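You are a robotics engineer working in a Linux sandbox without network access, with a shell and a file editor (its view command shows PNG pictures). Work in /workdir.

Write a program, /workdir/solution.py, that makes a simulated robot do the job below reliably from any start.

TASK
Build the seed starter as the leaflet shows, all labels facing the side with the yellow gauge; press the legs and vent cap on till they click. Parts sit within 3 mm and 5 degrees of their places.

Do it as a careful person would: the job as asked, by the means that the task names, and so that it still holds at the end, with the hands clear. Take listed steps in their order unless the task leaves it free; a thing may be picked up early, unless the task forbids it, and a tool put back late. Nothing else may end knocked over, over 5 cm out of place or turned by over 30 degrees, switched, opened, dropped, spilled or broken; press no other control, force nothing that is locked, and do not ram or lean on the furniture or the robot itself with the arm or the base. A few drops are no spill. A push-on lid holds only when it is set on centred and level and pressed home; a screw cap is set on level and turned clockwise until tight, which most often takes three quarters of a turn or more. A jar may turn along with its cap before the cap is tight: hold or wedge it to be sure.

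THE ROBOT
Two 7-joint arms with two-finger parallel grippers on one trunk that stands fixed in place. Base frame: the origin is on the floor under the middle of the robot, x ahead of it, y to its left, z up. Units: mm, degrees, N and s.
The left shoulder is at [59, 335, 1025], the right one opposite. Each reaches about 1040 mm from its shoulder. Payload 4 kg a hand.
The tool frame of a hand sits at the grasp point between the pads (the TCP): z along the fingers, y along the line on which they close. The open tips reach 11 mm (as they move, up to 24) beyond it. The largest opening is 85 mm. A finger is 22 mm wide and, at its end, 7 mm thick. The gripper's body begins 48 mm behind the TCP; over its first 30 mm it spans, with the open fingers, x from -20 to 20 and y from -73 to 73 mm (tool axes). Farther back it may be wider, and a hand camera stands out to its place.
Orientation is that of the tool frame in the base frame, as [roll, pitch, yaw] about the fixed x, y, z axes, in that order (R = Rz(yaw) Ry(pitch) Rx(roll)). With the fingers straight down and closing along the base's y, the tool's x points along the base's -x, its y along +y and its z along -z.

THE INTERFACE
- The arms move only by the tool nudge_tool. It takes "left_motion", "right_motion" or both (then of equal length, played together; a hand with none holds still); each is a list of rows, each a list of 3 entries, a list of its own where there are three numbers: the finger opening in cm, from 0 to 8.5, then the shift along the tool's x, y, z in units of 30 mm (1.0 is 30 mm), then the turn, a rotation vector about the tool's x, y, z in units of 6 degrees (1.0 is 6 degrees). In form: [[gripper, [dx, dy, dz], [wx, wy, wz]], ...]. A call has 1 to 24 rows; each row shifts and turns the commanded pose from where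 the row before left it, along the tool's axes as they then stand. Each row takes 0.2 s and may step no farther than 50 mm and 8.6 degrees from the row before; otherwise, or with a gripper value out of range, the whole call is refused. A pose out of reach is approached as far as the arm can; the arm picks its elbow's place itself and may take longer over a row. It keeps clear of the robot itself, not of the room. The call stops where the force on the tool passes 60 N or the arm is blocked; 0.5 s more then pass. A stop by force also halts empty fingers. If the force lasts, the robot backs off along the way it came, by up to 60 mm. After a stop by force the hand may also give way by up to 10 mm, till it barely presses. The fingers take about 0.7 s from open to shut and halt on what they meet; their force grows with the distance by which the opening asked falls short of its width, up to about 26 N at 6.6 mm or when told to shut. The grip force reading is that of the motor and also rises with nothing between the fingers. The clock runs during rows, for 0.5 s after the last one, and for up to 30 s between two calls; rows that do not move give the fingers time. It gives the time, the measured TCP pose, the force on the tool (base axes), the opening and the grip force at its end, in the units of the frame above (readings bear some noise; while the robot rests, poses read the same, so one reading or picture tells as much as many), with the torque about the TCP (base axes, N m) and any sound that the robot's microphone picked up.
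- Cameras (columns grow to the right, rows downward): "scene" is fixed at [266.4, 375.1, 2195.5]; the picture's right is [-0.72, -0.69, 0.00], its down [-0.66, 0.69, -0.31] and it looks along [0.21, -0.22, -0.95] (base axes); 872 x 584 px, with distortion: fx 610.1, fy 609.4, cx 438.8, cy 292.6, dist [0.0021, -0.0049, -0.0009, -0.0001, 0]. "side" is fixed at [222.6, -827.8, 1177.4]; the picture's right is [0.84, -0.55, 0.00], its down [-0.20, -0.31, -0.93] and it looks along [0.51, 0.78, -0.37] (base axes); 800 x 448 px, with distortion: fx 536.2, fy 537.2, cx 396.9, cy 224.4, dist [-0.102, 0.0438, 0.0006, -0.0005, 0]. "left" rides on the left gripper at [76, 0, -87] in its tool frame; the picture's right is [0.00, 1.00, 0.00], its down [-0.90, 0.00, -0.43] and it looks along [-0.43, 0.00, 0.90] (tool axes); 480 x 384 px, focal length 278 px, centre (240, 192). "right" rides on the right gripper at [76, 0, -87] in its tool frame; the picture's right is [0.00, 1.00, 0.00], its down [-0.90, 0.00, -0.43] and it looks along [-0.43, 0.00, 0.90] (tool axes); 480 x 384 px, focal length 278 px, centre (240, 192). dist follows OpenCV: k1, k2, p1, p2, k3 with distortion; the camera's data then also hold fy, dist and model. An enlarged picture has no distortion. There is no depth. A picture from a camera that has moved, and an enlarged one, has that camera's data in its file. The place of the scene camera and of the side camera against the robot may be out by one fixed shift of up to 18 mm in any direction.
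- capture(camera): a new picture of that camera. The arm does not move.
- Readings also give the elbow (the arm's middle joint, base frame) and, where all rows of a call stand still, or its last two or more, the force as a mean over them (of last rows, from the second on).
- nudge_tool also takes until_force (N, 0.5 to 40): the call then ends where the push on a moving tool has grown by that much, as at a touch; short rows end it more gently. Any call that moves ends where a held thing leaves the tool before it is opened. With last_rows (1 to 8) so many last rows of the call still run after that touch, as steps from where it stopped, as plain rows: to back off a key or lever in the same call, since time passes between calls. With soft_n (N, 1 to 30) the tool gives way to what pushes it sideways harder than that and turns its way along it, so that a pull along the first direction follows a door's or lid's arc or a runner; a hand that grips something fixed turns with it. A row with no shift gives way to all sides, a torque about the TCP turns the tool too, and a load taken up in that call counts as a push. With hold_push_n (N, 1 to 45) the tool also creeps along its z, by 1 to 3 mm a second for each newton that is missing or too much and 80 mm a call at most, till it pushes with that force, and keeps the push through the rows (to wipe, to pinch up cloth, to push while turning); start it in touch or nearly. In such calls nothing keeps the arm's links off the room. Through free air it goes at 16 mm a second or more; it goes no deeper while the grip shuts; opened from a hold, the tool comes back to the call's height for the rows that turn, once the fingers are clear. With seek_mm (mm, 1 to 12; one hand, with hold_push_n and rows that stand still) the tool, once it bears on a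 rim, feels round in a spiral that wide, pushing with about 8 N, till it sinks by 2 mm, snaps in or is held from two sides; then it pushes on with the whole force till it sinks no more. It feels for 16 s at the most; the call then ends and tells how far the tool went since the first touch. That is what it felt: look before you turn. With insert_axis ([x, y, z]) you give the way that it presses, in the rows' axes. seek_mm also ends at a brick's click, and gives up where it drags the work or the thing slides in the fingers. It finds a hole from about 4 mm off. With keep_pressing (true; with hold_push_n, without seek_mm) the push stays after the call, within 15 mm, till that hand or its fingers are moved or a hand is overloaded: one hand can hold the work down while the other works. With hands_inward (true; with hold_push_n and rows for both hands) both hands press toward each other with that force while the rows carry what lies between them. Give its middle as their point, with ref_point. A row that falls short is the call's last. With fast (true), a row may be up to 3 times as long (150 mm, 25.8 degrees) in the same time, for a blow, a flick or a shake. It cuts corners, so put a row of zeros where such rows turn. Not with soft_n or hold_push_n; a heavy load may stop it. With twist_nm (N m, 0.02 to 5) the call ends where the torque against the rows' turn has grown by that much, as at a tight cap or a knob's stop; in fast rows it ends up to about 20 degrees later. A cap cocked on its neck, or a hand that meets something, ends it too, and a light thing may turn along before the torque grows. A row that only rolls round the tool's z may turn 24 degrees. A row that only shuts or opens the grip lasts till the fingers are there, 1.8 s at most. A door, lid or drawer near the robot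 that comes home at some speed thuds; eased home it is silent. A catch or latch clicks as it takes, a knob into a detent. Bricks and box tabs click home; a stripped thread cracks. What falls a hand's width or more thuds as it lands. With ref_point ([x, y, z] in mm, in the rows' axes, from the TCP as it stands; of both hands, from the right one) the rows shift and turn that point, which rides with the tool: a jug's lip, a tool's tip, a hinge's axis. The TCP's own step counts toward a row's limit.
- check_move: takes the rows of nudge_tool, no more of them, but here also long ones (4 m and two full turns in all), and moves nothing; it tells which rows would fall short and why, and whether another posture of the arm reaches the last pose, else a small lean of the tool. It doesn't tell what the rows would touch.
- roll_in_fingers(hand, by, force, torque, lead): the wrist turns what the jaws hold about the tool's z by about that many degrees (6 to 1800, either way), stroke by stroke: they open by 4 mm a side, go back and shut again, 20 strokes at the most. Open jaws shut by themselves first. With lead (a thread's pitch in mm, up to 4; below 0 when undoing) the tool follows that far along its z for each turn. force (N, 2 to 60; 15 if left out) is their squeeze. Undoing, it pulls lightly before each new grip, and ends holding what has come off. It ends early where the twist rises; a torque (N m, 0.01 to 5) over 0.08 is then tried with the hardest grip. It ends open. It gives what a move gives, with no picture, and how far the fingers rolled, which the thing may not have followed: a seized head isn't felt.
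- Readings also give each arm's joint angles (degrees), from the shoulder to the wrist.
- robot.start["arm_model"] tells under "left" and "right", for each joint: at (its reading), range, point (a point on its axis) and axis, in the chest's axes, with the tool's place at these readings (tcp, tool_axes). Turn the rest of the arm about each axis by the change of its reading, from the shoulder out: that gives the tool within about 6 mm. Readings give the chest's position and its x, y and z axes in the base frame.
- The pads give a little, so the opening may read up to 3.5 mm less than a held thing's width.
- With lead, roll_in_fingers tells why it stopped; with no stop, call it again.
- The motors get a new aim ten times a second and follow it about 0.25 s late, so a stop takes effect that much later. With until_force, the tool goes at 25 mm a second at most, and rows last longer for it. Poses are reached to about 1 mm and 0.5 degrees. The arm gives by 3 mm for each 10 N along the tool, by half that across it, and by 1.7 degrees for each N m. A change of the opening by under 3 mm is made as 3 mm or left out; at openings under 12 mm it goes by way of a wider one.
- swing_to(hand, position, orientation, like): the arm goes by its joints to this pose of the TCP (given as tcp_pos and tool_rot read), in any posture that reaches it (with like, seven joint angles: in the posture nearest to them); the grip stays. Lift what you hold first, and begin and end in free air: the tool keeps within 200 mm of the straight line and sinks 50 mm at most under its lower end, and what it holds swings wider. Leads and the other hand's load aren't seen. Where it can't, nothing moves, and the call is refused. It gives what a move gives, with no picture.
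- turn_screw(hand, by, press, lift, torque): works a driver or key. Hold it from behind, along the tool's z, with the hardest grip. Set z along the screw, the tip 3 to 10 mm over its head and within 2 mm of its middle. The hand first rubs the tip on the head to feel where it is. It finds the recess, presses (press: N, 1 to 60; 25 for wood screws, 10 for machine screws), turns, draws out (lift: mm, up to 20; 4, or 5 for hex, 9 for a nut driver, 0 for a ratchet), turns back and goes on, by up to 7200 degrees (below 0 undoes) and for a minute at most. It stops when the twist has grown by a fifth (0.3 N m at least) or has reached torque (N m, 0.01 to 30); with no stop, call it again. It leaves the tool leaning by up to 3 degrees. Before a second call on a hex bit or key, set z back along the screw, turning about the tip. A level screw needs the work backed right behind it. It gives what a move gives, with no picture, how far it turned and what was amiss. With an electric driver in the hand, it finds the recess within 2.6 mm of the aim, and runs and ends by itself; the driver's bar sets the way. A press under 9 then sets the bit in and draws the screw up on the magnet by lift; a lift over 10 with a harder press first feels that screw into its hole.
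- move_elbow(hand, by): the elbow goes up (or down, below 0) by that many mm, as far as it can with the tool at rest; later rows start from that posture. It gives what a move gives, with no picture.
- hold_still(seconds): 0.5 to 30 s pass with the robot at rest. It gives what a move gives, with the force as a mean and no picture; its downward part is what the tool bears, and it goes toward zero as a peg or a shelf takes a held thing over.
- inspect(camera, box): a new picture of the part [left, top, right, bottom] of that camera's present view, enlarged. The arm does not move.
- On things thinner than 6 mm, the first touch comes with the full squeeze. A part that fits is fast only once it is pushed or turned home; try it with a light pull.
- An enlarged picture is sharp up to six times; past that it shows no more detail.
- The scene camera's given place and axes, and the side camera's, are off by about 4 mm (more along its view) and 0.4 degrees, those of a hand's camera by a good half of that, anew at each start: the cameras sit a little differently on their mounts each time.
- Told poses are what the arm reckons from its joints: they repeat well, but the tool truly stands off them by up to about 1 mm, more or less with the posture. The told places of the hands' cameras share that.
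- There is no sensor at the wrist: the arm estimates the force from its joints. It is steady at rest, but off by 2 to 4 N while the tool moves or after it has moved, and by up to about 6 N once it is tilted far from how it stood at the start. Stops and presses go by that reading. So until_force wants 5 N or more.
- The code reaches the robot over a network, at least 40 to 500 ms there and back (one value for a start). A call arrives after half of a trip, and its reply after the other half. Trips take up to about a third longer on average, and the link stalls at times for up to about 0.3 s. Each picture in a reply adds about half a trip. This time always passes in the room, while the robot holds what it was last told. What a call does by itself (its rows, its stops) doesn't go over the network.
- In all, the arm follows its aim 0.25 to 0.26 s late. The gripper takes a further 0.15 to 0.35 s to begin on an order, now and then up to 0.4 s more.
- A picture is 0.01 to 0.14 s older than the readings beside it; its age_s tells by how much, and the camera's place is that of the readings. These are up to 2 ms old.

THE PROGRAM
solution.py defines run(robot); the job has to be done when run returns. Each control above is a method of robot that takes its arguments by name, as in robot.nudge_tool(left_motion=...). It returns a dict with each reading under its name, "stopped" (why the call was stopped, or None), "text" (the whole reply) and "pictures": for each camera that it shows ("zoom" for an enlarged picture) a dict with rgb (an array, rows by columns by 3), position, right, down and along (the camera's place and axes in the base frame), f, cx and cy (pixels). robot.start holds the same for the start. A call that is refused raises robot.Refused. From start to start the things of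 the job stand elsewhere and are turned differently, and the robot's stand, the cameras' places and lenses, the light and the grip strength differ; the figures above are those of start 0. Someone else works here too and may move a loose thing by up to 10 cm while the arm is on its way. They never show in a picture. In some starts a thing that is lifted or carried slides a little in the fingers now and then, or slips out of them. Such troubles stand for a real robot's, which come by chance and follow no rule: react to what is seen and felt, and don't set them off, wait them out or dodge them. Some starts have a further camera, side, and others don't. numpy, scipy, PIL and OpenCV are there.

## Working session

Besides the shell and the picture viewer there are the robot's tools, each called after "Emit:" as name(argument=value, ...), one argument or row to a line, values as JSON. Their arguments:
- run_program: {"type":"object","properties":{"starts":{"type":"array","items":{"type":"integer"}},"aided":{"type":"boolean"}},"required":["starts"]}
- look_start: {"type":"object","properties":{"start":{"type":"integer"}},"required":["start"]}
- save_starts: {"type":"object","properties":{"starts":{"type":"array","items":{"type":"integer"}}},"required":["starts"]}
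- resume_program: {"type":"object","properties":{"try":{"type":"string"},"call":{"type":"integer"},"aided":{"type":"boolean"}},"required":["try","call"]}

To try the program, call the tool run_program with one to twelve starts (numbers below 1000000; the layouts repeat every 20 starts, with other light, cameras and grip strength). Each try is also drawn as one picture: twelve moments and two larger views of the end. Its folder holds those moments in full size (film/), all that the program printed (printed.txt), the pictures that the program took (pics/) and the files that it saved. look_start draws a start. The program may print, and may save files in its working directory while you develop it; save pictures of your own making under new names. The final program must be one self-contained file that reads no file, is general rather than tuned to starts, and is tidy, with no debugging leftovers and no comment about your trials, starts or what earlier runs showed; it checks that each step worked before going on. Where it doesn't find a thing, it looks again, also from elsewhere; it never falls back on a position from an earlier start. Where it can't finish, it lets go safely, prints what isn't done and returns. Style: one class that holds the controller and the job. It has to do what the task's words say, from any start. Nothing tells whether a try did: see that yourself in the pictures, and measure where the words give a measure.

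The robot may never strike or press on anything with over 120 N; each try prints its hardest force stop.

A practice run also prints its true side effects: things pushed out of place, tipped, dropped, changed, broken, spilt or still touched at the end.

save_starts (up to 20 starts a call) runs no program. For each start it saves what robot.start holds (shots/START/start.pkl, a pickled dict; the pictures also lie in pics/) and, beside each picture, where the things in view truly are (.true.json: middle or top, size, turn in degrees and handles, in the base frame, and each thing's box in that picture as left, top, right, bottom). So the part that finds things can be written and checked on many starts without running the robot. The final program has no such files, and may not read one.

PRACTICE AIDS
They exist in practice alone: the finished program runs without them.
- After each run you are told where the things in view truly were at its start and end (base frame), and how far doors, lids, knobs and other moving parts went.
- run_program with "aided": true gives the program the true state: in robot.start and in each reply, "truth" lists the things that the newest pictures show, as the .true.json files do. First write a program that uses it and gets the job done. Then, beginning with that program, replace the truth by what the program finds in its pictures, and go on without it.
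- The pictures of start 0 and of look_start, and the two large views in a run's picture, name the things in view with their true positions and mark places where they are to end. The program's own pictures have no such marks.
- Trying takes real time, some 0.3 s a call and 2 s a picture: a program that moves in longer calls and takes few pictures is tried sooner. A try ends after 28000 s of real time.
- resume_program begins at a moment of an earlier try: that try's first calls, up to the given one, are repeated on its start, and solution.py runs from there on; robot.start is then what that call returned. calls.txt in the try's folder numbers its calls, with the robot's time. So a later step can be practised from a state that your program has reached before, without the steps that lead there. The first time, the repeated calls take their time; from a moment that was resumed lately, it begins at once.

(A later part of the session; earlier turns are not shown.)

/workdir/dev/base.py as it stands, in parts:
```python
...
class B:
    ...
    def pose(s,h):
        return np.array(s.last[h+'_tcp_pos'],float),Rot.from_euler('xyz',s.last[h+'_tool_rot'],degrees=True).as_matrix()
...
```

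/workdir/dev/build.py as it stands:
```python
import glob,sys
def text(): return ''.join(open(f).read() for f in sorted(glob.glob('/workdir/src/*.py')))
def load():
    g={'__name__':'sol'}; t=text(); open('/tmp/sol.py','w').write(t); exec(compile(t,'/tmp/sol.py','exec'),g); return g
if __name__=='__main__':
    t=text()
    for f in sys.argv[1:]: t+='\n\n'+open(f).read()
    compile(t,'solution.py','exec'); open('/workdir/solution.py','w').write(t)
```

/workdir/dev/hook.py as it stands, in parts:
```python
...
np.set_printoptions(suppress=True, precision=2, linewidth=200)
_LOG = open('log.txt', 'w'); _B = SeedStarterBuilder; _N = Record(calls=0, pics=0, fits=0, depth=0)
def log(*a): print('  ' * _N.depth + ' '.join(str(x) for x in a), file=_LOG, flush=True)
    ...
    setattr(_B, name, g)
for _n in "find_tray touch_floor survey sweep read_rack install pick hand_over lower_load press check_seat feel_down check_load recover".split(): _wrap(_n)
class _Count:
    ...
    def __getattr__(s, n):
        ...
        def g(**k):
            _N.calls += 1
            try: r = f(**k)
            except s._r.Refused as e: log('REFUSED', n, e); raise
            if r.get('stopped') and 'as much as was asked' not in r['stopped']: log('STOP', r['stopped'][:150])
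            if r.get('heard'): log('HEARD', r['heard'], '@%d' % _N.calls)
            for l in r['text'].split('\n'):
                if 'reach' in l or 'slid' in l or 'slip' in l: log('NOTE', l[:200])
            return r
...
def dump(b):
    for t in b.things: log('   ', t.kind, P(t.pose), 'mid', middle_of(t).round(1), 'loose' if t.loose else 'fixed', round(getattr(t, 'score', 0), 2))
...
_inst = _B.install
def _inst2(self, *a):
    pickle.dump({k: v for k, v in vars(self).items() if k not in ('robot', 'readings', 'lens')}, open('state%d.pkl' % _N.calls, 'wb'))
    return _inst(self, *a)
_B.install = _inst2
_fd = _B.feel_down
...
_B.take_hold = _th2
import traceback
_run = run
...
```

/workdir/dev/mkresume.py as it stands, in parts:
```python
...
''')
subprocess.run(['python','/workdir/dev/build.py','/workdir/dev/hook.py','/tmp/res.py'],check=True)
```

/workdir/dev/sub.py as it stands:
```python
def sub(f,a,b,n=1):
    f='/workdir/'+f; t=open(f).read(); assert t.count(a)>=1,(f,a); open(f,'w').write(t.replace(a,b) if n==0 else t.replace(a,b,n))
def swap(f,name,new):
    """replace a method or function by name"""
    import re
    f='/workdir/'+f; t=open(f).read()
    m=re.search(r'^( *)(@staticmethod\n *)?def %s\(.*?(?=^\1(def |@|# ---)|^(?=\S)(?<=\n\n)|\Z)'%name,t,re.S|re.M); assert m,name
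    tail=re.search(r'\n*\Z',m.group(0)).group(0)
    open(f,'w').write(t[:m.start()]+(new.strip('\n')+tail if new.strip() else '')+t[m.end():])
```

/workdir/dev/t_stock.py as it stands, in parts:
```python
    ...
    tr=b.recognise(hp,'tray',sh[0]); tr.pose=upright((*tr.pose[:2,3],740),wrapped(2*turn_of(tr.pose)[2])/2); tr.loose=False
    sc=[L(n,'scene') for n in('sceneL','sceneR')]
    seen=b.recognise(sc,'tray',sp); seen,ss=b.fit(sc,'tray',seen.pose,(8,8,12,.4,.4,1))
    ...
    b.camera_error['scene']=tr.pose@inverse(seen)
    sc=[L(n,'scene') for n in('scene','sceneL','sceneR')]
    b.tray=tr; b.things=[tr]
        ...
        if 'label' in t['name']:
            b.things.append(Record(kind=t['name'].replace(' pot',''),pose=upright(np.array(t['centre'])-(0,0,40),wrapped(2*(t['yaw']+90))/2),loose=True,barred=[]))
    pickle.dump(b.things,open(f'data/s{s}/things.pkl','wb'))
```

View /workdir/start0/pics/000_scene.png

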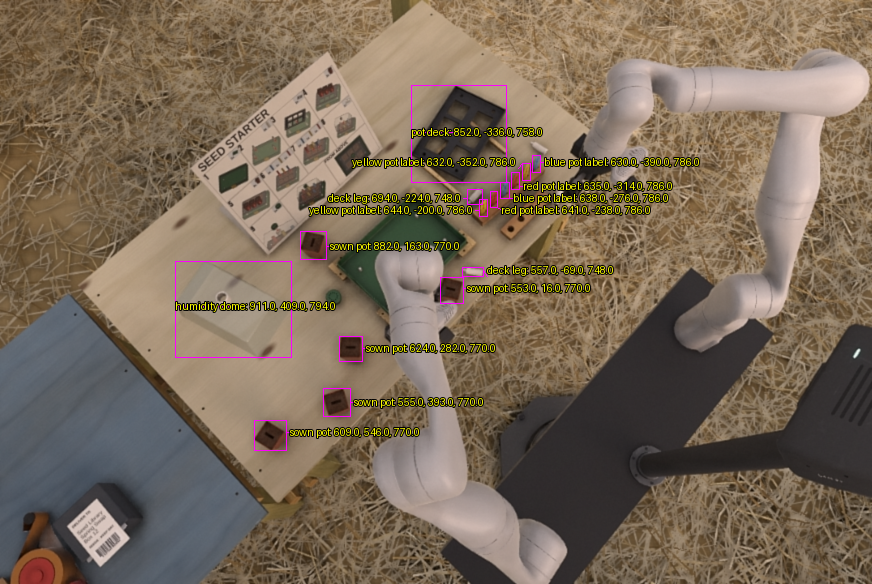

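```bash
cd /workdir && python - <<'E'
import sys; sys.path.insert(0,'dev')
from sub import *
sub('dev/t_stock.py',"sc=[L(n,'scene') for n in('scene','sceneL','sceneR')]","sc=[L(n,'scene') for n in('sceneL','sceneR')]")
sub('dev/t_stock.py',"loose=True,barred=[]))","loose=True,barred=[],slot=None,exact=True))")
sub('dev/hook.py',"""    return _inst(self, *a)
""","""    if any(not base.thing for base in a[0].bases): log('SKIP (no base)', a[0].kind); return
    try: _inst(self, *a)
    except RuntimeError as e: log('GAVE UP', a[0].kind, e); print('GAVE UP', a[0].kind, e)
""")
sub('dev/hook.py',"""            for l in r['text']""","""            if r.get('truth') and n in ('capture', 'inspect'): _N.truth = r['truth']
            for l in r['text']""")
sub('dev/hook.py',"depth=0)","depth=0, truth=None)")
sub('dev/hook.py',"import traceback","""_sv = _B.survey
def _sv2(self, *a):
    _sv(self, *a); dump(self)
_B.survey = _sv2
import traceback""")
sub('dev/hook.py',"check_load recover","check_load recover set_down")
E
python dev/build.py dev/hook.py && python -m pyflakes /workdir/solution.py 2>&1 | head; cp -r data/s0/things.pkl /tmp/; time python dev/t_stock.py 0 3 6
```

```text
python3.13: No module named pyflakes
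0 [715.  17.] deck 0.82(6,-1°); dome 0.53(7,-1°); block 0.77; rack 0.73; pot 0.90(7,-0°) 0.87(9,-0°) 0.85(6,-0°) 0.82(7,-0°) 0.76(5,-1°) 0.76(3,-1°); cap 1.00; leg 1.00(2,-1°) 0.92 0.88 0.88(4,-1°)
3 [665.  68.] deck 0.87(4,-1°); dome 0.90(2,-1°); block 0.74; rack 0.73; pot 0.93(1,-0°) 0.91(1,-0°) 0.89(2,-0°) 0.88(1,0°) 0.87(1,0°) 0.80(1,-0°); cap 1.00; leg 1.00(2,-0°) 0.93(5,-0°) 0.90 0.87
6 [616.  71.] deck 0.81(8,0°); dome 0.44(6,-2°); block 0.76; rack 0.73; pot 0.84(4,0°) 0.83(5,-0°) 0.83(3,0°) 0.79(5,0°) 0.75(4,1°) 0.67(4,0°); cap 1.00; leg 0.90(4,0°) 0.88(10,0°) 0.85 0.79
real	0m9.911s
user	0m12.675s
sys	0m0.268s
```

```bash
cd /workdir; for s in $(seq 0 19); do python - <<E
import pickle
t=pickle.load(open('/workdir/data/s$s/things.pkl','rb'))
print($s, t[0].pose[:2,3].round(), end='; ')
E
done
```

```text
0 [715.  17.]; 1 [615. -32.]; 2 [517. 121.]; 3 [665.  68.]; 4 [615. 120.]; 5 [566. -32.]; 6 [616.  71.]; 7 [612.  69.]; 8 [567.  71.]; 9 [514.  17.]; 10 [564.  18.]; 11 [617.  70.]; 12 [715. 118.]; 13 [711.  67.]; 14 [665. -79.]; 15 [715.  72.]; 16 [718.  69.]; 17 [516.  22.]; 18 [565.  71.]; 19 [716.  68.]; 
```

Emit:
run_program(
  starts=[0,1,2,3],
)

```text
start 0: the program ran to its end; ended at 2722 s after 1145 calls; force stops 0; side effects: none; picture: runs/015_start0/film.png
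truly, at the start (base frame, mm): pot deck middle [852.0, -336.0, 758.0], turned -76.0 degrees; sown pot middle [555.0, 393.0, 770.0], turned -118.0 degrees; sown pot middle [624.0, 282.0, 770.0], turned -137.0 degrees; sown pot middle [557.0, 174.0, 770.0], turned 71.0 degrees; sown pot middle [609.0, 546.0, 770.0], turned 13.0 degrees; sown pot middle [882.0, 163.0, 770.0], turned -60.0 degrees; sown pot middle [553.0, 16.0, 770.0], turned -151.0 degrees; red pot label middle [635.0, -314.0, 786.0], turned -94.0 degrees; yellow pot label middle [644.0, -200.0, 786.0], turned -94.0 degrees; blue pot label middle [638.0, -276.0, 786.0], turned -94.0 degrees; red pot label middle [641.0, -238.0, 786.0], turned -94.0 degrees; yellow pot label middle [632.0, -352.0, 786.0], turned -94.0 degrees; blue pot label middle [630.0, -390.0, 786.0], turned -94.0 degrees; humidity dome middle [911.0, 409.0, 794.0], turned 16.0 degrees; deck leg middle [694.0, -224.0, 748.0], turned 94.0 degrees; deck leg middle [557.0, -69.0, 748.0], turned 34.0 degrees
truly, at the end (base frame, mm): pot deck middle [716.0, 21.0, 791.0], turned -90.0 degrees; sown pot middle [680.0, 21.0, 774.0], turned 90.0 degrees; sown pot middle [752.0, -38.0, 774.0], turned -90.0 degrees; sown pot middle [752.0, 21.0, 774.0], turned -90.0 degrees; sown pot middle [680.0, -39.0, 774.0], turned -90.0 degrees; sown pot middle [679.0, 81.0, 774.0], turned -90.0 degrees; sown pot middle [751.0, 81.0, 774.0], turned -90.0 degrees; red pot label middle [698.0, -163.0, 741.0], turned -91.0 degrees; yellow pot label middle [644.0, -169.0, 769.0], turned 85.0 degrees; blue pot label middle [688.0, -253.0, 741.0], turned -43.0 degrees; red pot label middle [651.0, -211.0, 767.0], turned -13.0 degrees; yellow pot label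 middle [781.0, -152.0, 762.0], turned -89.0 degrees; blue pot label middle [626.0, -382.0, 785.0], turned -94.0 degrees; humidity dome middle [718.0, 20.0, 845.0], turned -90.0 degrees; deck leg middle [765.0, 123.0, 769.0], turned 43.0 degrees; deck leg middle [766.0, -81.0, 769.0], turned 103.0 degrees
GAVE UP red label seeing the red label in the fingers
GAVE UP yellow label finding a yellow label that can be taken
GAVE UP blue label seeing the blue label in the fingers
GAVE UP red label finding a red label that can be taken
GAVE UP yellow label finding a yellow label that can be taken
GAVE UP blue label finding a blue label that can be taken

start 1: the program ran to its end; ended at 1099 s after 550 calls; force stops 0; side effects: none; picture: runs/015_start1/film.png
truly, at the start (base frame, mm): pot deck middle [735.0, -441.0, 760.0], turned 91.0 degrees; sown pot middle [475.0, 158.0, 770.0], turned 88.0 degrees; sown pot middle [582.0, 444.0, 770.0], turned 90.0 degrees; sown pot middle [569.0, 203.0, 770.0], turned -1.0 degrees; sown pot middle [462.0, 319.0, 770.0], turned -11.0 degrees; sown pot middle [543.0, 315.0, 770.0], turned -102.0 degrees; sown pot middle [775.0, 68.0, 770.0], turned 97.0 degrees; red pot label middle [571.0, -405.0, 786.0], turned -96.0 degrees; yellow pot label middle [583.0, -292.0, 786.0], turned -96.0 degrees; blue pot label middle [575.0, -367.0, 786.0], turned -96.0 degrees; red pot label middle [579.0, -329.0, 786.0], turned -96.0 degrees; yellow pot label middle [567.0, -443.0, 786.0], turned -96.0 degrees; blue pot label middle [563.0, -481.0, 786.0], turned -96.0 degrees; humidity dome middle [801.0, 295.0, 794.0], turned -151.0 degrees; deck leg middle [490.0, -462.0, 748.0], turned -79.0 degrees; deck leg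 middle [528.0, -230.0, 748.0], turned -22.0 degrees
truly, at the end (base frame, mm): pot deck middle [615.0, -28.0, 791.0], turned 90.0 degrees; sown pot middle [650.0, -27.0, 774.0], turned 90.0 degrees; sown pot middle [578.0, -87.0, 774.0], turned -90.0 degrees; sown pot middle [651.0, -87.0, 774.0], turned 90.0 degrees; sown pot middle [578.0, -27.0, 774.0], turned -90.0 degrees; sown pot middle [579.0, 32.0, 774.0], turned 90.0 degrees; sown pot middle [651.0, 32.0, 774.0], turned 90.0 degrees; red pot label middle [580.0, 33.0, 812.0], turned -90.0 degrees; yellow pot label middle [650.0, -26.0, 812.0], turned -90.0 degrees; blue pot label middle [651.0, -86.0, 812.0], turned -90.0 degrees; red pot label middle [651.0, 32.0, 812.0], turned -89.0 degrees; yellow pot label middle [578.0, -27.0, 812.0], turned -91.0 degrees; blue pot label middle [578.0, -86.0, 812.0], turned -90.0 degrees; humidity dome middle [616.0, -26.0, 845.0], turned -90.0 degrees; deck leg middle [566.0, 73.0, 769.0], turned 1.0 degrees; deck leg middle [666.0, -131.0, 769.0], turned 1.0 degrees

start 2: the program ran to its end; ended at 1663 s after 859 calls; force stops 0; side effects: none; picture: runs/015_start2/film.png
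truly, at the start (base frame, mm): pot deck middle [581.0, -190.0, 760.0], turned -88.0 degrees; sown pot middle [337.0, 255.0, 770.0], turned -81.0 degrees; sown pot middle [682.0, 314.0, 770.0], turned 70.0 degrees; sown pot middle [433.0, 470.0, 770.0], turned -47.0 degrees; sown pot middle [482.0, 615.0, 770.0], turned 106.0 degrees; sown pot middle [351.0, 483.0, 770.0], turned -80.0 degrees; sown pot middle [457.0, 345.0, 770.0], turned 72.0 degrees; red pot label middle [444.0, -186.0, 786.0], turned -94.0 degrees; yellow pot label middle [453.0, -72.0, 786.0], turned -94.0 degrees; blue pot label middle [447.0, -148.0, 786.0], turned -94.0 degrees; red pot label middle [450.0, -110.0, 786.0], turned -94.0 degrees; yellow pot label middle [442.0, -223.0, 786.0], turned -94.0 degrees; blue pot label middle [439.0, -261.0, 786.0], turned -94.0 degrees; humidity dome middle [669.0, 500.0, 794.0], turned -153.0 degrees; deck leg middle [321.0, -183.0, 748.0], turned 65.0 degrees; deck leg middle [308.0, 81.0, 748.0], turned -107.0 degrees
truly, at the end (base frame, mm): pot deck middle [517.0, 118.0, 791.0], turned -90.0 degrees; sown pot middle [553.0, 117.0, 774.0], turned -90.0 degrees; sown pot middle [682.0, 314.0, 770.0], turned 70.0 degrees; sown pot middle [553.0, 58.0, 774.0], turned -90.0 degrees; sown pot middle [481.0, 117.0, 774.0], turned -90.0 degrees; sown pot middle [481.0, 177.0, 774.0], turned -90.0 degrees; sown pot middle [553.0, 177.0, 774.0], turned -90.0 degrees; red pot label middle [482.0, 176.0, 812.0], turned -90.0 degrees; yellow pot label middle [554.0, 116.0, 812.0], turned -90.0 degrees; blue pot label middle [553.0, 57.0, 812.0], turned -89.0 degrees; red pot label middle [554.0, 176.0, 812.0], turned -90.0 degrees; yellow pot label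 middle [481.0, 116.0, 812.0], turned -89.0 degrees; blue pot label middle [433.0, -261.0, 786.0], turned -94.0 degrees; humidity dome middle [517.0, 116.0, 848.0], turned -91.0 degrees; deck leg middle [466.0, 16.0, 769.0], turned 1.0 degrees; deck leg middle [567.0, 220.0, 769.0], turned 16.0 degrees
GAVE UP pot finding a pot that can be taken
GAVE UP dome fitting the dome in

start 3: the program ran to its end; ended at 1571 s after 749 calls; force stops 0; side effects: none; picture: runs/015_start3/film.png
truly, at the start (base frame, mm): pot deck middle [759.0, -267.0, 760.0], turned 79.0 degrees; sown pot middle [576.0, 563.0, 770.0], turned -131.0 degrees; sown pot middle [520.0, 278.0, 770.0], turned 39.0 degrees; sown pot middle [861.0, 199.0, 770.0], turned 106.0 degrees; sown pot middle [673.0, 280.0, 770.0], turned -126.0 degrees; sown pot middle [682.0, 384.0, 770.0], turned -70.0 degrees; sown pot middle [512.0, 365.0, 770.0], turned 67.0 degrees; red pot label middle [596.0, -261.0, 786.0], turned -90.0 degrees; yellow pot label middle [596.0, -147.0, 786.0], turned -90.0 degrees; blue pot label middle [596.0, -223.0, 786.0], turned -90.0 degrees; red pot label middle [596.0, -185.0, 786.0], turned -90.0 degrees; yellow pot label middle [596.0, -299.0, 786.0], turned -90.0 degrees; blue pot label middle [596.0, -337.0, 786.0], turned -90.0 degrees; humidity dome middle [871.0, 411.0, 794.0], turned -106.0 degrees; deck leg middle [681.0, -428.0, 748.0], turned -177.0 degrees; deck leg middle [504.0, 28.0, 748.0], turned -108.0 degrees
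truly, at the end (base frame, mm): pot deck middle [668.0, 71.0, 791.0], turned 90.0 degrees; sown pot middle [631.0, 71.0, 774.0], turned 90.0 degrees; sown pot middle [703.0, 70.0, 774.0], turned -90.0 degrees; sown pot middle [631.0, 10.0, 774.0], turned 90.0 degrees; sown pot middle [703.0, 131.0, 774.0], turned -90.0 degrees; sown pot middle [703.0, 11.0, 774.0], turned -90.0 degrees; sown pot middle [631.0, 131.0, 774.0], turned 90.0 degrees; red pot label middle [648.0, -260.0, 755.0], turned -107.0 degrees; yellow pot label middle [703.0, 70.0, 812.0], turned -90.0 degrees; blue pot label middle [564.0, -226.0, 765.0], turned -84.0 degrees; red pot label middle [703.0, 130.0, 812.0], turned -89.0 degrees; yellow pot label middle [631.0, 72.0, 812.0], turned -90.0 degrees; blue pot label middle [595.0, -350.0, 786.0], turned -91.0 degrees; humidity dome middle [669.0, 69.0, 845.0], turned -90.0 degrees; deck leg middle [616.0, -32.0, 769.0], turned 1.0 degrees; deck leg middle [717.0, 172.0, 769.0], turned 125.0 degrees
GAVE UP blue label finding a blue label that can be taken
GAVE UP red label finding a red label that can be taken
GAVE UP blue label finding a blue label that can be taken
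```

```bash
cd /workdir; for s in 0 1 2 3; do echo == $s; grep -nE "FAIL|HEARD|STOP|GAVE|REFUSED|Trace|NOTE" runs/015_start$s/log.txt | cut -c1-170; done
```

```text
== 0
71:    FAIL gripping the leg
140:    HEARD snap @123
183:    HEARD snap @174
225:    HEARD snap @225
268:    HEARD snap @278
556:      FAIL seeing the red label in the fingers
564:          FAIL seeing the red label in the fingers
598:      FAIL seeing the red label in the fingers
606:          FAIL seeing the red label in the fingers
607:    HEARD thud @549
641:      FAIL seeing the red label in the fingers
649:          FAIL seeing the red label in the fingers
650:    HEARD thud @576
677:    FAIL gripping the red label
706:    FAIL gripping the red label
742:      FAIL seeing the red label in the fingers
750:          FAIL seeing the red label in the fingers
771:GAVE UP red label seeing the red label in the fingers
786:      FAIL seeing the yellow label in the fingers
794:          FAIL seeing the yellow label in the fingers
828:      FAIL seeing the yellow label in the fingers
836:          FAIL seeing the yellow label in the fingers
870:      FAIL seeing the yellow label in the fingers
878:          FAIL seeing the yellow label in the fingers
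908:    STOP stopped in row 13 (right hand): the held thing left the tool; the commanded pose is now the measured one
909:    FAIL carrying the yellow label
917:          FAIL seeing the yellow label in the fingers
951:      FAIL seeing the yellow label in the fingers
959:          FAIL seeing the yellow label in the fingers
980:  FAIL finding a yellow label that can be taken
1002:GAVE UP yellow label finding a yellow label that can be taken
1017:      FAIL seeing the blue label in the fingers
1025:          FAIL seeing the blue label in the fingers
1026:    HEARD thud @776
1060:      FAIL seeing the blue label in the fingers
1068:          FAIL seeing the blue label in the fingers
1102:      FAIL seeing the blue label in the fingers
1110:          FAIL seeing the blue label in the fingers
1131:  FAIL finding a blue label that can be taken
1153:  FAIL finding a blue label that can be taken
1188:      FAIL seeing the blue label in the fingers
1196:          FAIL seeing the blue label in the fingers
1217:GAVE UP blue label seeing the blue label in the fingers
1232:      FAIL seeing the red label in the fingers
1240:          FAIL seeing the red label in the fingers
1274:      FAIL seeing the red label in the fingers
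1282:          FAIL seeing the red label in the fingers
1316:      FAIL seeing the red label in the fingers
1324:          FAIL seeing the red label in the fingers
1358:      FAIL seeing the red label in the fingers
1362:        STOP stopped in row 12 (right hand): the held thing left the tool; the commanded pose is now the measured one
1363:        FAIL carrying the red label
1384:  FAIL finding a red label that can be taken
1406:  FAIL finding a red label that can be taken
1428:GAVE UP red label finding a red label that can be taken
1430:  FAIL finding a yellow label that can be taken
1465:      FAIL seeing the yellow label in the fingers
1473:          FAIL seeing the yellow label in the fingers
1507:      FAIL seeing the yellow label in the fingers
1515:          FAIL seeing the yellow label in the fingers
1549:      FAIL seeing the yellow label in the fingers
1594:      FAIL seeing the yellow label in the fingers
1626:  FAIL finding a yellow label that can be taken
1648:GAVE UP yellow label finding a yellow label that can be taken
1650:  FAIL finding a blue label that can be taken
1672:  FAIL finding a blue label that can be taken
1694:  FAIL finding a blue label that can be taken
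1716:  FAIL finding a blue label that can be taken
1738:  FAIL finding a blue label that can be taken
1760:  FAIL finding a blue label that can be taken
1782:GAVE UP blue label finding a blue label that can be taken
1870:    HEARD snap @1138
== 1
86:    HEARD snap @76
111:    HEARD snap @106
136:    HEARD snap @140
161:    HEARD snap @177
561:    HEARD snap @542
== 2
44:  NOTE left hand out of reach, approached as far as the arm can: row 6 (row 6: the arm would meet the robot's body; short by 10.0 mm and 1.0 degrees)
87:    HEARD snap @83
114:    HEARD snap @119
140:    HEARD snap @151
168:    HEARD snap @181
332:  FAIL finding a pot that can be taken
360:  FAIL finding a pot that can be taken
388:  FAIL finding a pot that can be taken
416:  FAIL finding a pot that can be taken
444:  FAIL finding a pot that can be taken
472:  FAIL finding a pot that can be taken
500:GAVE UP pot finding a pot that can be taken
1125:GAVE UP dome fitting the dome in
== 3
85:    HEARD snap @72
100:    STOP stopped in row 17 (right hand): the held thing left the tool; the commanded pose is now the measured one
101:    FAIL carrying the leg
148:    HEARD snap @127
173:    HEARD snap @165
191:      STOP stopped in row 19 (left hand): the held thing left the tool; the commanded pose is now the measured one
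192:      FAIL carrying the leg
246:    STOP stopped in row 23 (left hand): the held thing left the tool; the commanded pose is now the measured one
247:    FAIL carrying the leg
311:    HEARD snap @278
432:    STOP stopped in row 7 (left hand): the held thing left the tool; the commanded pose is now the measured one
433:    FAIL carrying the pot
528:    STOP stopped in row 5 (left hand): the held thing left the tool; the commanded pose is now the measured one
529:    FAIL lifting the red label
537:          FAIL seeing the red label in the fingers
613:      FAIL seeing the blue label in the fingers
621:          FAIL seeing the blue label in the fingers
622:    HEARD thud @533
656:      FAIL seeing the blue label in the fingers
664:          FAIL seeing the blue label in the fingers
698:      FAIL seeing the blue label in the fingers
706:          FAIL seeing the blue label in the fingers
707:    HEARD thud @573
741:      FAIL seeing the blue label in the fingers
749:          FAIL seeing the blue label in the fingers
770:  FAIL finding a blue label that can be taken
792:  FAIL finding a blue label that can be taken
814:GAVE UP blue label finding a blue label that can be taken
829:      FAIL seeing the red label in the fingers
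837:          FAIL seeing the red label in the fingers
858:  FAIL finding a red label that can be taken
880:  FAIL finding a red label that can be taken
902:  FAIL finding a red label that can be taken
924:  FAIL finding a red label that can be taken
946:  FAIL finding a red label that can be taken
968:GAVE UP red label finding a red label that can be taken
991:  FAIL finding a blue label that can be taken
1013:  FAIL finding a blue label that can be taken
1035:  FAIL finding a blue label that can be taken
1057:  FAIL finding a blue label that can be taken
1079:  FAIL finding a blue label that can be taken
1101:  FAIL finding a blue label that can be taken
1123:GAVE UP blue label finding a blue label that can be taken
1170:    HEARD snap @742
```

View /workdir/runs/015_start1/film.png

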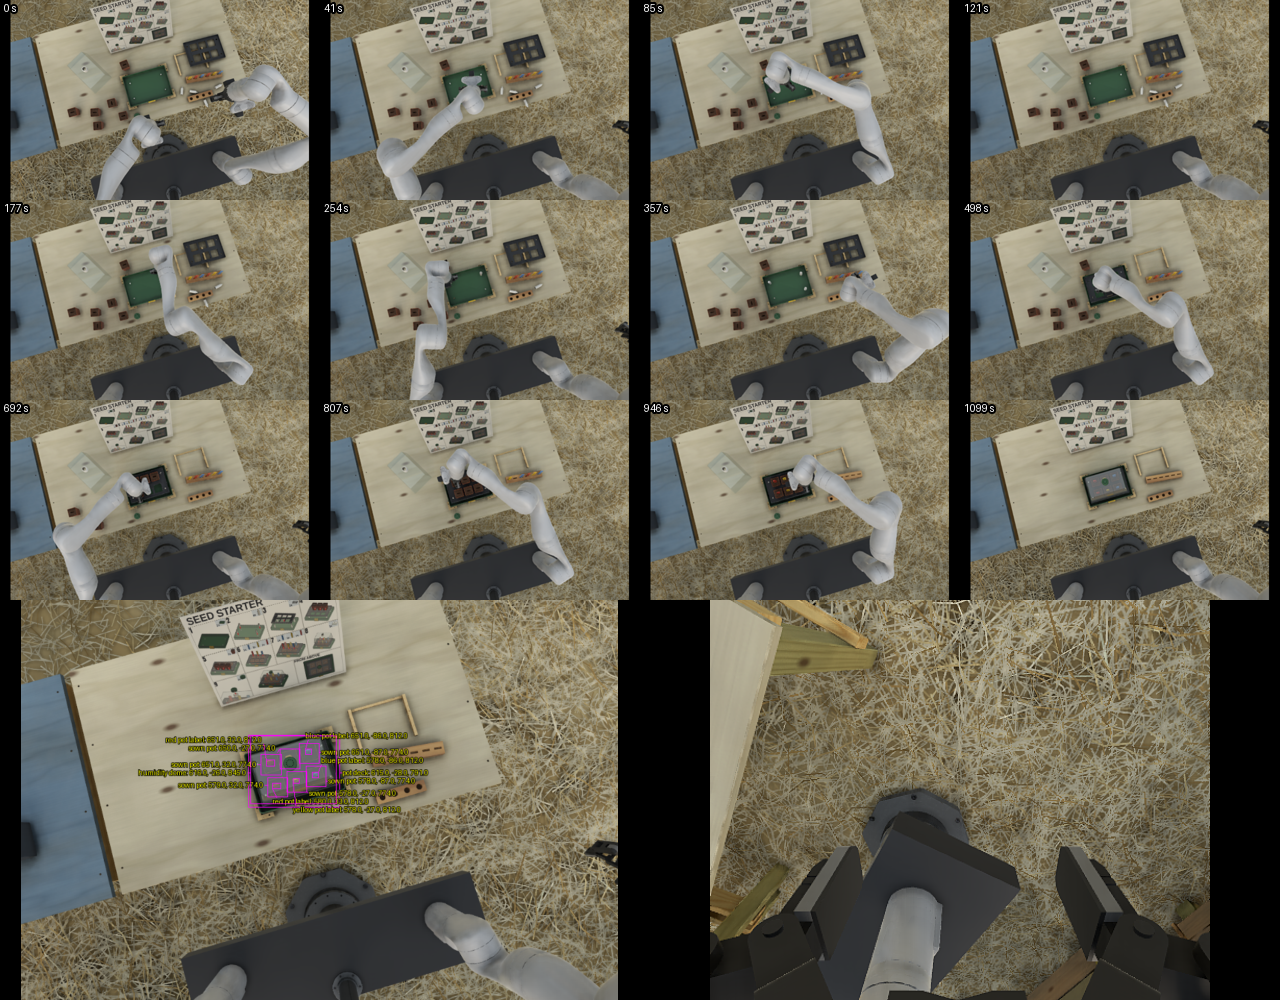

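```bash
cd /workdir && sed -n 528,566p runs/015_start0/log.txt | cut -c1-190; echo; sed -n 512,540p runs/015_start3/log.txt | cut -c1-190; sed -n 596,624p runs/015_start3/log.txt | cut -c1-190
```

```text
  > lower_load left pot[678.5 -40.9 746.1 | yaw -0.3 tilt 0.0] [0.0 0.0 0.0 | yaw -0.0 tilt 0.0] 0 @497 t=1159
    > check_load left @500 t=1169
      f157 pot 0.55 [678.5 32.2 822.2 | yaw -0.3 tilt 2.1] d [ 0.4  0.7 -0.6] [-0.2  2.5 -0.3]
      f158 pot 0.52 [678.7 29.2 823.8 | yaw -0.4 tilt 0.4] d [1.  0.8 1.1] [-0.1  0.  -0.3]
      f159 pot 0.55 [678.5 32.2 822.1 | yaw -0.3 tilt 2.2] d [ 0.4  0.7 -0.7] [-0.1  2.6 -0.3]
    f160 deck 0.83 [713.4 21.2 786.0 | yaw 0.1 tilt 0.2] d [-0.9  0.5 -0.1] [-0.1  0.1  0. ]
    > feel_down left [676.7 -34.6 813.0 | yaw -89.7 tilt 157.5] 2.50 @503 t=1173
    < feel_down 2.91
      miss before [ 0.53 -0.14] after [-0.07 -0.14] rot [-0.07  0.07  0.06] F [-1.9  1.   3.5] w 49.6
  < lower_load -2.09
  > check_seat left pot[677.8 -39.2 742.0 | yaw 0.2 tilt 0.1] pot[678.5 -40.9 746.1 | yaw -0.3 tilt 0.0] @506 t=1183
    f161 pot 0.83 [677.3 -39.4 745.7 | yaw -0.2 tilt 0.9] d [ 0.1 -0.9 -0.5] [ 0.6  0.7 -0.3]
    f162 pot 0.84 [677.2 -39.3 745.6 | yaw -0.2 tilt 1.1] d [ 0.1 -0.8 -0.5] [ 0.7  0.8 -0.4]
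  < check_seat True
> install red label[751.2 78.7 774.1 | yaw -0.3 tilt 0.0] @508 t=1185
  > pick red label[641.7 -239.4 747.3 | yaw -4.8 tilt 0.6] plan(left cost 4.2 lean 45 w 2.2 play 16 drop 0) ([750.5 81.8 774.1 | yaw -0.2 tilt 0.0]) @508 t=1185
    f163 rack 0.57 [635.3 -295.3 740.7 | yaw -4.9 tilt 0.6] d [-0.9  1.4  0.1] [ 0.   0.  -2.9]
    f164 red label 1.00 [641.7 -238.5 747.0 | yaw -3.8 tilt 0.8] d [ 2.4 -0.2  0. ] [0.2 1.3 1.1]
    > feel_down left [640.2 -229.1 828.3 | yaw -95.5 tilt 135.2] @514 t=1195
    < feel_down -0.60
      miss before [ 1.   -0.04] after [0.5  0.56] rot [-0.01  0.12 -0.34] F [-2.1  2.  -0.2] w 18.4
      held w 2.0 F [-0.9  1.7 -0.6]
  < pick plan(left cost 4.1 lean 45 w 2.2 play 16 drop 0)
  > lower_load left red label[751.2 78.7 774.1 | yaw -0.3 tilt 0.0] [0.0 0.0 0.0 | yaw -0.0 tilt 0.0] 0 @518 t=1203
    > check_load left @520 t=1210
      f165 red label 0.00 [751.0 151.9 814.4 | yaw 0.2 tilt 0.2] d [-0.  0.  0.] [ 0.  0. -0.]
      f166 red label 0.00 [751.0 151.9 814.4 | yaw 0.2 tilt 0.2] d [-0.  0.  0.] [ 0.  0. -0.]
      f167 red label 0.00 [751.0 151.9 814.4 | yaw 0.2 tilt 0.2] d [-0.  0.  0.] [ 0.  0. -0.]
      FAIL seeing the red label in the fingers
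  > recover @521 t=1210
    > set_down left [640.1 -238.5 747.0 | yaw -4.9 tilt 0.6] @521 t=1210
      > lower_load left red label[640.1 -238.5 747.0 | yaw -4.9 tilt 0.6] [0.0 0.0 0.0 | yaw 0.0 tilt 0.0] @521 t=1210
        > check_load left @522 t=1215
          f168 red label 0.00 [639.5 -237.9 842.8 | yaw -4.8 tilt 0.5] d [0. 0. 0.] [ 0. -0.  0.]
          f169 red label 0.00 [639.5 -237.9 842.8 | yaw -4.8 tilt 0.5] d [0. 0. 0.] [ 0. -0.  0.]
          f170 red label 0.00 [639.5 -237.9 842.8 | yaw -4.8 tilt 0.5] d [0. 0. 0.] [ 0. -0.  0.]
          FAIL seeing the red label in the fingers
  > read_rack @524 t=1218
    f171 rack 0.71 [637.6 -296.0 739.7 | yaw -5.2 tilt 0.4] d [ 2.3 -0.7 -1.1] [ 0.   0.2 -0.2]

    > feel_down left [629.9 10.0 807.8 | yaw -90.0 tilt 179.9] 2.50 @454 t=944
    < feel_down 4.33
      miss before [-0.49 -0.14] after [0.51 0.36] rot [-0.01  0.14  0.19] F [-0.4  1.  -0.7] w 49.6
  < lower_load -0.67
  > check_seat left pot[630.2 9.4 744.0 | yaw 0.6 tilt 0.1] pot[629.0 9.2 744.8 | yaw 0.2 tilt 0.0] @457 t=953
    f115 pot 0.84 [630.8 9.7 744.6 | yaw 0.6 tilt 0.5] d [ 0.9  0.5 -0.2] [ 0.5 -0.1  0.2]
    f116 pot 0.87 [631.1 10.4 744.2 | yaw 0.5 tilt 1.2] d [ 1.   0.8 -0.6] [ 1.1 -0.5  0.2]
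  < check_seat True
> install red label[700.5 129.5 772.8 | yaw 0.2 tilt 0.0] @460 t=956
  > pick red label[595.7 -185.2 745.9 | yaw 0.2 tilt 0.2] plan(left cost 1.6 lean 20 w 2.2 play 16 drop 0) ([700.6 131.2 772.8 | yaw 0.4 tilt 0.0]) @460 t=956
    f117 rack 0.69 [594.3 -243.8 739.5 | yaw 0.3 tilt 0.1] d [-4.6 -1.9 -0.3] [-0.4 -0.   0.6]
    f118 red label 0.95 [594.0 -186.5 745.4 | yaw -0.1 tilt 2.0] d [1.4 0.4 0. ] [-0.1  2.1 -0.3]
    > feel_down left [593.9 -182.5 828.4 | yaw -89.8 tilt 159.9] @465 t=963
    < feel_down -0.11
      miss before [-0.08  0.71] after [-0.18 -0.69] rot [-0.01 -0.01 -0.13] F [-1.2 -0.2 -0.4] w 18.0
      held w 2.0 F [-0.9  0.  -0.2]
    STOP stopped in row 5 (left hand): the held thing left the tool; the commanded pose is now the measured one
    FAIL lifting the red label
  > recover @468 t=968
    > set_down left [594.0 -186.8 745.4 | yaw 0.3 tilt 0.1] @469 t=969
      > lower_load left red label[594.0 -186.8 745.4 | yaw 0.3 tilt 0.1] [0.0 0.0 0.0 | yaw 0.0 tilt 0.0] @469 t=969
        > check_load left @470 t=970
          f119 red label 0.20 [592.3 -186.7 840.4 | yaw -0.1 tilt 0.7] d [-0.1 -0.3 -0. ] [-0.8  0.1 -0.2]
          f120 red label 0.20 [592.4 -185.3 840.5 | yaw -0.3 tilt 1.3] d [-0.3 -0.3  0. ] [-0.8  1.2 -0.5]
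          f121 red label 0.52 [592.7 -197.7 840.9 | yaw -1.6 tilt 7.8] d [ 2.2 -0.2 -0.1] [-0.5 -7.7 -1.7]
          FAIL seeing the red label in the fingers
  > read_rack @472 t=972
    f122 rack 0.65 [595.2 -242.4 738.4 | yaw 0.4 tilt 0.1] d [ 0.9  1.5 -1.1] [-0.   0.1  0.2]
    f123 red label 0.28 [596.3 -337.5 744.6 | yaw 0.4 tilt 2.0] d [ 1.8 -0.1 -0.1] [-0.   2.  -0.1]
  > check_seat left yellow label[701.4 69.9 768.0 | yaw 0.2 tilt 0.1] yellow label[700.7 69.5 772.8 | yaw 0.2 tilt 0.0] @517 t=1057
    f152 yellow label 1.00 [701.4 68.3 773.7 | yaw 0.6 tilt 0.2] d [-0.  -1.2  0.9] [ 0.2 -0.1  0.2]
  < check_seat True
> install blue label[701.0 9.5 772.8 | yaw 0.2 tilt 0.0] @519 t=1059
  > pick blue label[594.0 -224.0 744.2 | yaw 0.5 tilt 0.2] plan(left cost 0.6 lean 30 w 2.2 play 16 drop 0) ([701.8 10.1 772.8 | yaw 0.1 tilt 0.0]) @519 t=1059
    f153 rack 0.59 [592.7 -243.7 737.6 | yaw 0.8 tilt 0.7] d [-1.4 -0.5 -0.7] [-0.4 -0.   0.4]
    f154 blue label 1.00 [592.4 -224.7 743.4 | yaw 0.7 tilt 0.9] d [-0.5 -0.1  0. ] [ 0.  -0.7 -0.1]
    > feel_down left [592.4 -217.2 826.2 | yaw -89.2 tilt 149.4] @524 t=1066
    < feel_down -0.81
      miss before [0.66 0.37] after [ 0.46 -0.63] rot [-0.25 -0.15 -0.26] F [-0.7  1.  -1.5] w 18.0
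      held w 2.0 F [-0.8  1.  -1.3]
  < pick plan(left cost 0.6 lean 30 w 2.2 play 16 drop 0)
  > lower_load left blue label[701.0 9.5 772.8 | yaw 0.2 tilt 0.0] [0.0 0.0 0.0 | yaw 0.0 tilt 0.0] 0 @527 t=1072
    > check_load left @528 t=1075
      f155 blue label 0.00 [665.7 44.9 821.6 | yaw 0.0 tilt 0.1] d [ 0. -0. -0.] [-0. -0. -0.]
      f156 blue label 0.00 [665.7 44.9 821.6 | yaw 0.0 tilt 0.1] d [ 0. -0. -0.] [-0. -0. -0.]
      f157 blue label 0.00 [665.7 44.9 821.6 | yaw 0.0 tilt 0.1] d [ 0. -0. -0.] [-0. -0. -0.]
      FAIL seeing the blue label in the fingers
  > recover @529 t=1075
    > set_down left [592.4 -224.6 743.4 | yaw 0.8 tilt 0.7] @529 t=1075
      > lower_load left blue label[592.4 -224.6 743.4 | yaw 0.8 tilt 0.7] [0.0 0.0 0.0 | yaw 0.0 tilt 0.0] @529 t=1075
        > check_load left @531 t=1080
          f158 blue label 0.00 [592.2 -223.5 839.0 | yaw 0.9 tilt 0.7] d [0. 0. 0.] [-0.  0.  0.]
          f159 blue label 0.00 [592.2 -223.5 839.0 | yaw 0.9 tilt 0.7] d [0. 0. 0.] [-0.  0.  0.]
          f160 blue label 0.00 [592.2 -223.5 839.0 | yaw 0.9 tilt 0.7] d [0. 0. 0.] [-0.  0.  0.]
          FAIL seeing the blue label in the fingers
    HEARD thud @533
  > read_rack @533 t=1082
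    f161 rack 0.75 [593.7 -242.8 736.7 | yaw 1.1 tilt 0.6] d [ 1.   0.9 -0.9] [0.1 0.2 0.3]
```

```bash
cd /workdir && sed -n 60,312p runs/015_start3/log.txt | grep -vE "^\s+(f[0-9]+ |miss before|< feel|> feel)" | grep -vE "^\s+(tray|deck|dome|block|rack|pot|cap|peg|\w+ label) \[" | cut -c1-170; sed -n 424,445p runs/015_start3/log.txt | cut -c1-170
```

```text
> install leg[715.2 -32.4 744.8 | yaw 0.2 tilt 0.0] @48 t=111
  > pick leg[693.7 -109.1 748.7 | yaw 161.6 tilt 89.9] plan(right cost 2.8 lean 0 w 16 play 16 drop 0.0) <24> @48 t=111
      held w 16.0 F [-0.1 -0.8  2.5]
  < pick plan(right cost 2.8 lean 0 w 16 play 16 drop 0.0)
  > hand_over right plan(left cost 0.2 lean 20 w 16 play 16 drop 0) @56 t=124
      held w 16.0 F [-2.9  1.  -3. ]
  > lower_load left leg[715.2 -32.4 744.8 | yaw 0.2 tilt 0.0] [0.0 0.0 0.0 | yaw -0.0 tilt 0.0] 0 @66 t=154
    > check_load left @67 t=160
  < lower_load 1.27
  > press left @71 t=166
    HEARD snap @72
  < press True
    pressed [ 1.4 -1.  -1.4] rot [ 0.  -0.4 -0.1] F [0.3 0.2 2.1] w 16.0
  > check_seat left leg[715.2 -32.4 743.5 | yaw 0.2 tilt 0.3] leg[715.2 -32.4 744.8 | yaw 0.2 tilt 0.0] @74 t=174
  < check_seat True
> install leg[714.3 171.6 744.8 | yaw 0.2 tilt 0.0] @76 t=176
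  > pick leg[511.6 50.4 748.7 | yaw -108.0 tilt 89.9] plan(right cost 0.2 lean 15 w 16 play 16 drop 0.0) <24> @76 t=176
      held w 16.0 F [-0.6 -0.9  1.9]
  < pick plan(right cost 0.2 lean 15 w 16 play 16 drop 0.0)
  > hand_over right plan(left cost 0.0 lean 0 w 16 play 16 drop 0) @89 t=208
    STOP stopped in row 17 (right hand): the held thing left the tool; the commanded pose is now the measured one
    FAIL carrying the leg
  > recover @90 t=212
  > survey @92 t=215
      leg [714.9 -31.8 744.8 | yaw 0.2 tilt 0.0] mid [714.9 -31.8 769.8] fixed 0.97
      leg [707.6 -425.3 748.7 | yaw -177.1 tilt 90.0] mid [ 682.6 -426.6  748.8] loose 0.93
      leg [471.3 -257.2 748.8 | yaw -105.5 tilt 90.0] mid [ 464.7 -281.3  748.8] loose 0.9
      leg [446.8 25.5 748.8 | yaw 6.6 tilt 90.0] mid [471.6  28.4 748.8] loose 0.97
  > pick leg[446.8 25.5 748.8 | yaw 6.6 tilt 90.0] plan(right cost 1.0 lean 0 w 16 play 16 drop 0.0) <24> @99 t=222
      held w 16.0 F [-0.1 -0.1  1.4]
  < pick plan(right cost 1.0 lean 0 w 16 play 16 drop 0.0)
  > hand_over right plan(left cost 0.0 lean 0 w 16 play 16 drop 0) @110 t=247
      held w 16.0 F [-2.1  0.5 -1. ]
  > lower_load left leg[714.3 171.6 744.8 | yaw 0.2 tilt 0.0] [0.0 0.0 0.0 | yaw -0.0 tilt 0.0] 0 @120 t=276
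    > check_load left @122 t=282
  < lower_load 0.39
  > press left @126 t=288
    HEARD snap @127
  < press True
    pressed [ 0.8 -0.3 -1.3] rot [-0.1 -0.2 -0.1] F [-0.6 -0.6  1.3] w 16.0
  > check_seat left leg[713.2 172.4 743.0 | yaw 0.2 tilt 0.2] leg[714.3 171.6 744.8 | yaw 0.2 tilt 0.0] @129 t=297
  < check_seat True
> install leg[615.2 -32.9 744.8 | yaw 0.2 tilt 0.0] @131 t=299
  > pick leg[707.6 -425.3 748.7 | yaw -177.1 tilt 90.0] plan(right cost 0.5 lean 0 w 16 play 16 drop 0.0) <24> @131 t=299
      held w 16.0 F [-1.3 -1.6  1.3]
  < pick plan(right cost 0.4 lean 0 w 16 play 16 drop 0.0)
  > hand_over right plan(left cost 0.0 lean 0 w 16 play 16 drop 0) @144 t=326
      held w 16.0 F [-1.3 -1.  -2.3]
  > lower_load left leg[615.2 -32.9 744.8 | yaw 0.2 tilt 0.0] [-0.0 0.0 0.0 | yaw -0.0 tilt 0.0] 0 @157 t=360
    > check_load left @160 t=368
  < lower_load 0.83
  > press left @164 t=374
    HEARD snap @165
  < press True
    pressed [ 0.4 -0.4 -1.5] rot [-0.2 -0.1 -0. ] F [ 0.   0.5 -0.8] w 16.0
  > check_seat left leg[615.0 -31.9 743.9 | yaw 0.4 tilt 0.0] leg[615.2 -32.9 744.8 | yaw 0.2 tilt 0.0] @167 t=382
  < check_seat True
> install leg[614.3 171.1 744.8 | yaw 0.2 tilt 0.0] @169 t=384
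  > pick leg[471.3 -257.2 748.8 | yaw -105.5 tilt 90.0] plan(left cost 4.6 lean 20 w 50 play 16 drop 0) <24> @169 t=384
      held w 50.0 F [ 0.6  1.1 -0.7]
  < pick plan(left cost 4.6 lean 20 w 50 play 16 drop 0)
  > set_down left [637.1 90.9 752.8 | yaw -59.8 tilt 90.2] @178 t=400
    > lower_load left leg[637.1 90.9 752.8 | yaw -59.8 tilt 90.2] [0.0 0.0 0.0 | yaw 0.0 tilt 0.0] @178 t=400
      STOP stopped in row 19 (left hand): the held thing left the tool; the commanded pose is now the measured one
      FAIL carrying the leg
  > recover @179 t=405
  > survey @181 t=408
      leg [714.9 -31.8 744.8 | yaw 0.2 tilt 0.0] mid [714.9 -31.8 769.8] fixed 0.97
      leg [615.2 -32.0 744.8 | yaw 0.2 tilt 0.0] mid [615.2 -32.  769.8] fixed 0.93
      leg [714.8 172.2 744.8 | yaw 0.2 tilt 0.0] mid [714.8 172.2 769.8] fixed 0.97
      leg [561.3 -6.1 748.7 | yaw 148.8 tilt 90.0] mid [539.9   6.9 748.7] loose 0.94
  > pick leg[561.3 -6.1 748.7 | yaw 148.8 tilt 90.0] plan(right cost 5.5 lean 20 w 16 play 16 drop 0) <24> @188 t=416
      held w 15.6 F [0.3 0.  1.9]
  < pick plan(right cost 5.5 lean 20 w 16 play 16 drop 0)
  > set_down right [671.4 56.9 752.7 | yaw 150.2 tilt 89.8] @198 t=444
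    > lower_load right leg[671.4 56.9 752.7 | yaw 150.2 tilt 89.8] [0.0 0.0 0.0 | yaw 0.0 tilt 0.0] @198 t=444
      > check_load right @199 t=446
    < lower_load -1.19
  > pick leg[672.1 56.4 751.6 | yaw 150.0 tilt 90.1] plan(right cost 2.3 lean 15 w 16 play 16 drop 0.0) <24> @204 t=455
      held w 16.0 F [ 0.1 -0.6  0.4]
  < pick plan(right cost 1.8 lean 15 w 16 play 16 drop 0.0)
  > hand_over right plan(left cost 0.0 lean 0 w 16 play 16 drop 0) @213 t=467
      held w 15.6 F [-2.3  0.4 -1.5]
  > lower_load left leg[614.3 171.1 744.8 | yaw 0.2 tilt 0.0] [0.0 0.0 0.0 | yaw -0.0 tilt 0.0] 0 @223 t=497
    STOP stopped in row 23 (left hand): the held thing left the tool; the commanded pose is now the measured one
    FAIL carrying the leg
  > recover @224 t=502
  > survey @226 t=505
      leg [714.9 -31.8 744.8 | yaw 0.2 tilt 0.0] mid [714.9 -31.8 769.8] fixed 0.97
      leg [615.2 -32.0 744.8 | yaw 0.2 tilt 0.0] mid [615.2 -32.  769.8] fixed 0.93
      leg [714.8 172.2 744.8 | yaw 0.2 tilt 0.0] mid [714.8 172.2 769.8] fixed 0.97
      leg [626.1 158.9 748.8 | yaw -47.2 tilt 90.1] mid [643.1 140.6 748.8] loose 0.98
  > pick leg[626.1 158.9 748.8 | yaw -47.2 tilt 90.1] plan(left cost 14.0 lean 20 w 50 play 16 drop 0) <24> @233 t=511
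      held w 49.6 F [-0.6 -1.1  1.2]
  < pick plan(right cost 14.8 lean 30 w 50 play 16 drop 0)
  > set_down right [662.1 91.0 752.7 | yaw -119.8 tilt 89.9] @247 t=557
    > lower_load right leg[662.1 91.0 752.7 | yaw -119.8 tilt 89.9] [0.0 0.0 0.0 | yaw 0.0 tilt 0.0] @247 t=557
      > check_load right @248 t=560
    < lower_load -0.87
  > pick leg[662.4 89.8 751.9 | yaw -120.3 tilt 90.0] plan(right cost 1.6 lean 15 w 16 play 16 drop 0.0) <24> @253 t=569
      held w 16.0 F [-1.4 -1.5  1.5]
  < pick plan(right cost 1.2 lean 15 w 16 play 16 drop 0.0)
  > hand_over right plan(left cost 0.0 lean 0 w 16 play 16 drop 0) @262 t=584
      held w 15.6 F [-3.1 -0.9 -1.2]
  > lower_load left leg[614.3 171.1 744.8 | yaw 0.2 tilt 0.0] [0.0 0.0 0.0 | yaw -0.0 tilt 0.0] 0 @272 t=617
    > check_load left @273 t=622
  < lower_load -0.23
  > press left @277 t=629
    HEARD snap @278
  < press True
  > pick pot[573.2 558.6 740.7 | yaw 139.3 tilt 0.3] plan(left cost 1.0 lean 0 w 50 play 16 drop 0) ([629.5 70.4 744.8 | yaw 0.3 tilt 0.0],[629.5 70.4 744.8 | yaw -179.7 
    f100 pot 0.96 [574.2 561.5 739.1 | yaw 139.2 tilt 0.2] d [ 0.9  2.8 -1.6] [ 0.1 -0.1 -0. ]
    > feel_down left [574.4 561.6 808.3 | yaw 49.2 tilt 179.8] @388 t=828
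    < feel_down -0.83
      miss before [-0.21  0.61] after [-0.21 -0.69] rot [ 0.2  -0.06 -0.21] F [ 1.1  0.3 -1.6] w 66.4
      held w 49.6 F [ 1.1  0.3 -1.6]
  < pick plan(left cost 1.0 lean 0 w 50 play 16 drop 0)
  > lower_load left pot[628.7 69.2 744.8 | yaw 0.2 tilt 0.0] [0.0 0.0 0.0 | yaw -0.0 tilt 0.0] 0 @391 t=833
    STOP stopped in row 7 (left hand): the held thing left the tool; the commanded pose is now the measured one
    FAIL carrying the pot
  > recover @392 t=835
  > survey @394 t=838
      tray [664.7 69.4 740.8 | yaw 0.2 tilt 0.0] mid [664.7  69.4 755.3] fixed 0
      deck [665.5 70.6 784.8 | yaw 0.3 tilt 0.0] mid [665.5  70.6 791.3] fixed 0.83
      dome [867.5 409.5 740.2 | yaw 163.7 tilt 0.1] mid [867.5 409.5 794.7] loose 0.91
      block [511.0 -231.5 740.1 | yaw 0.2 tilt 0.2] mid [ 510.9 -231.5  747.4] loose 0.8
      rack [598.9 -241.8 739.8 | yaw -0.3 tilt 0.3] mid [ 598.8 -241.9  754.8] loose 0.74
      pot [858.8 199.0 740.7 | yaw 16.1 tilt 0.3] mid [858.9 199.  771.2] loose 0.92
      pot [701.8 10.1 744.8 | yaw 0.1 tilt 0.0] mid [701.8  10.1 775.3] fixed 0.81
      pot [700.6 131.2 744.8 | yaw 0.4 tilt 0.0] mid [700.6 131.2 775.3] fixed 0.74
      pot [629.3 130.7 744.8 | yaw 0.2 tilt 0.0] mid [629.3 130.7 775.3] fixed 0.68
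      pot [701.2 69.3 744.8 | yaw 0.4 tilt 0.0] mid [701.2  69.3 775.3] fixed 0.65
```

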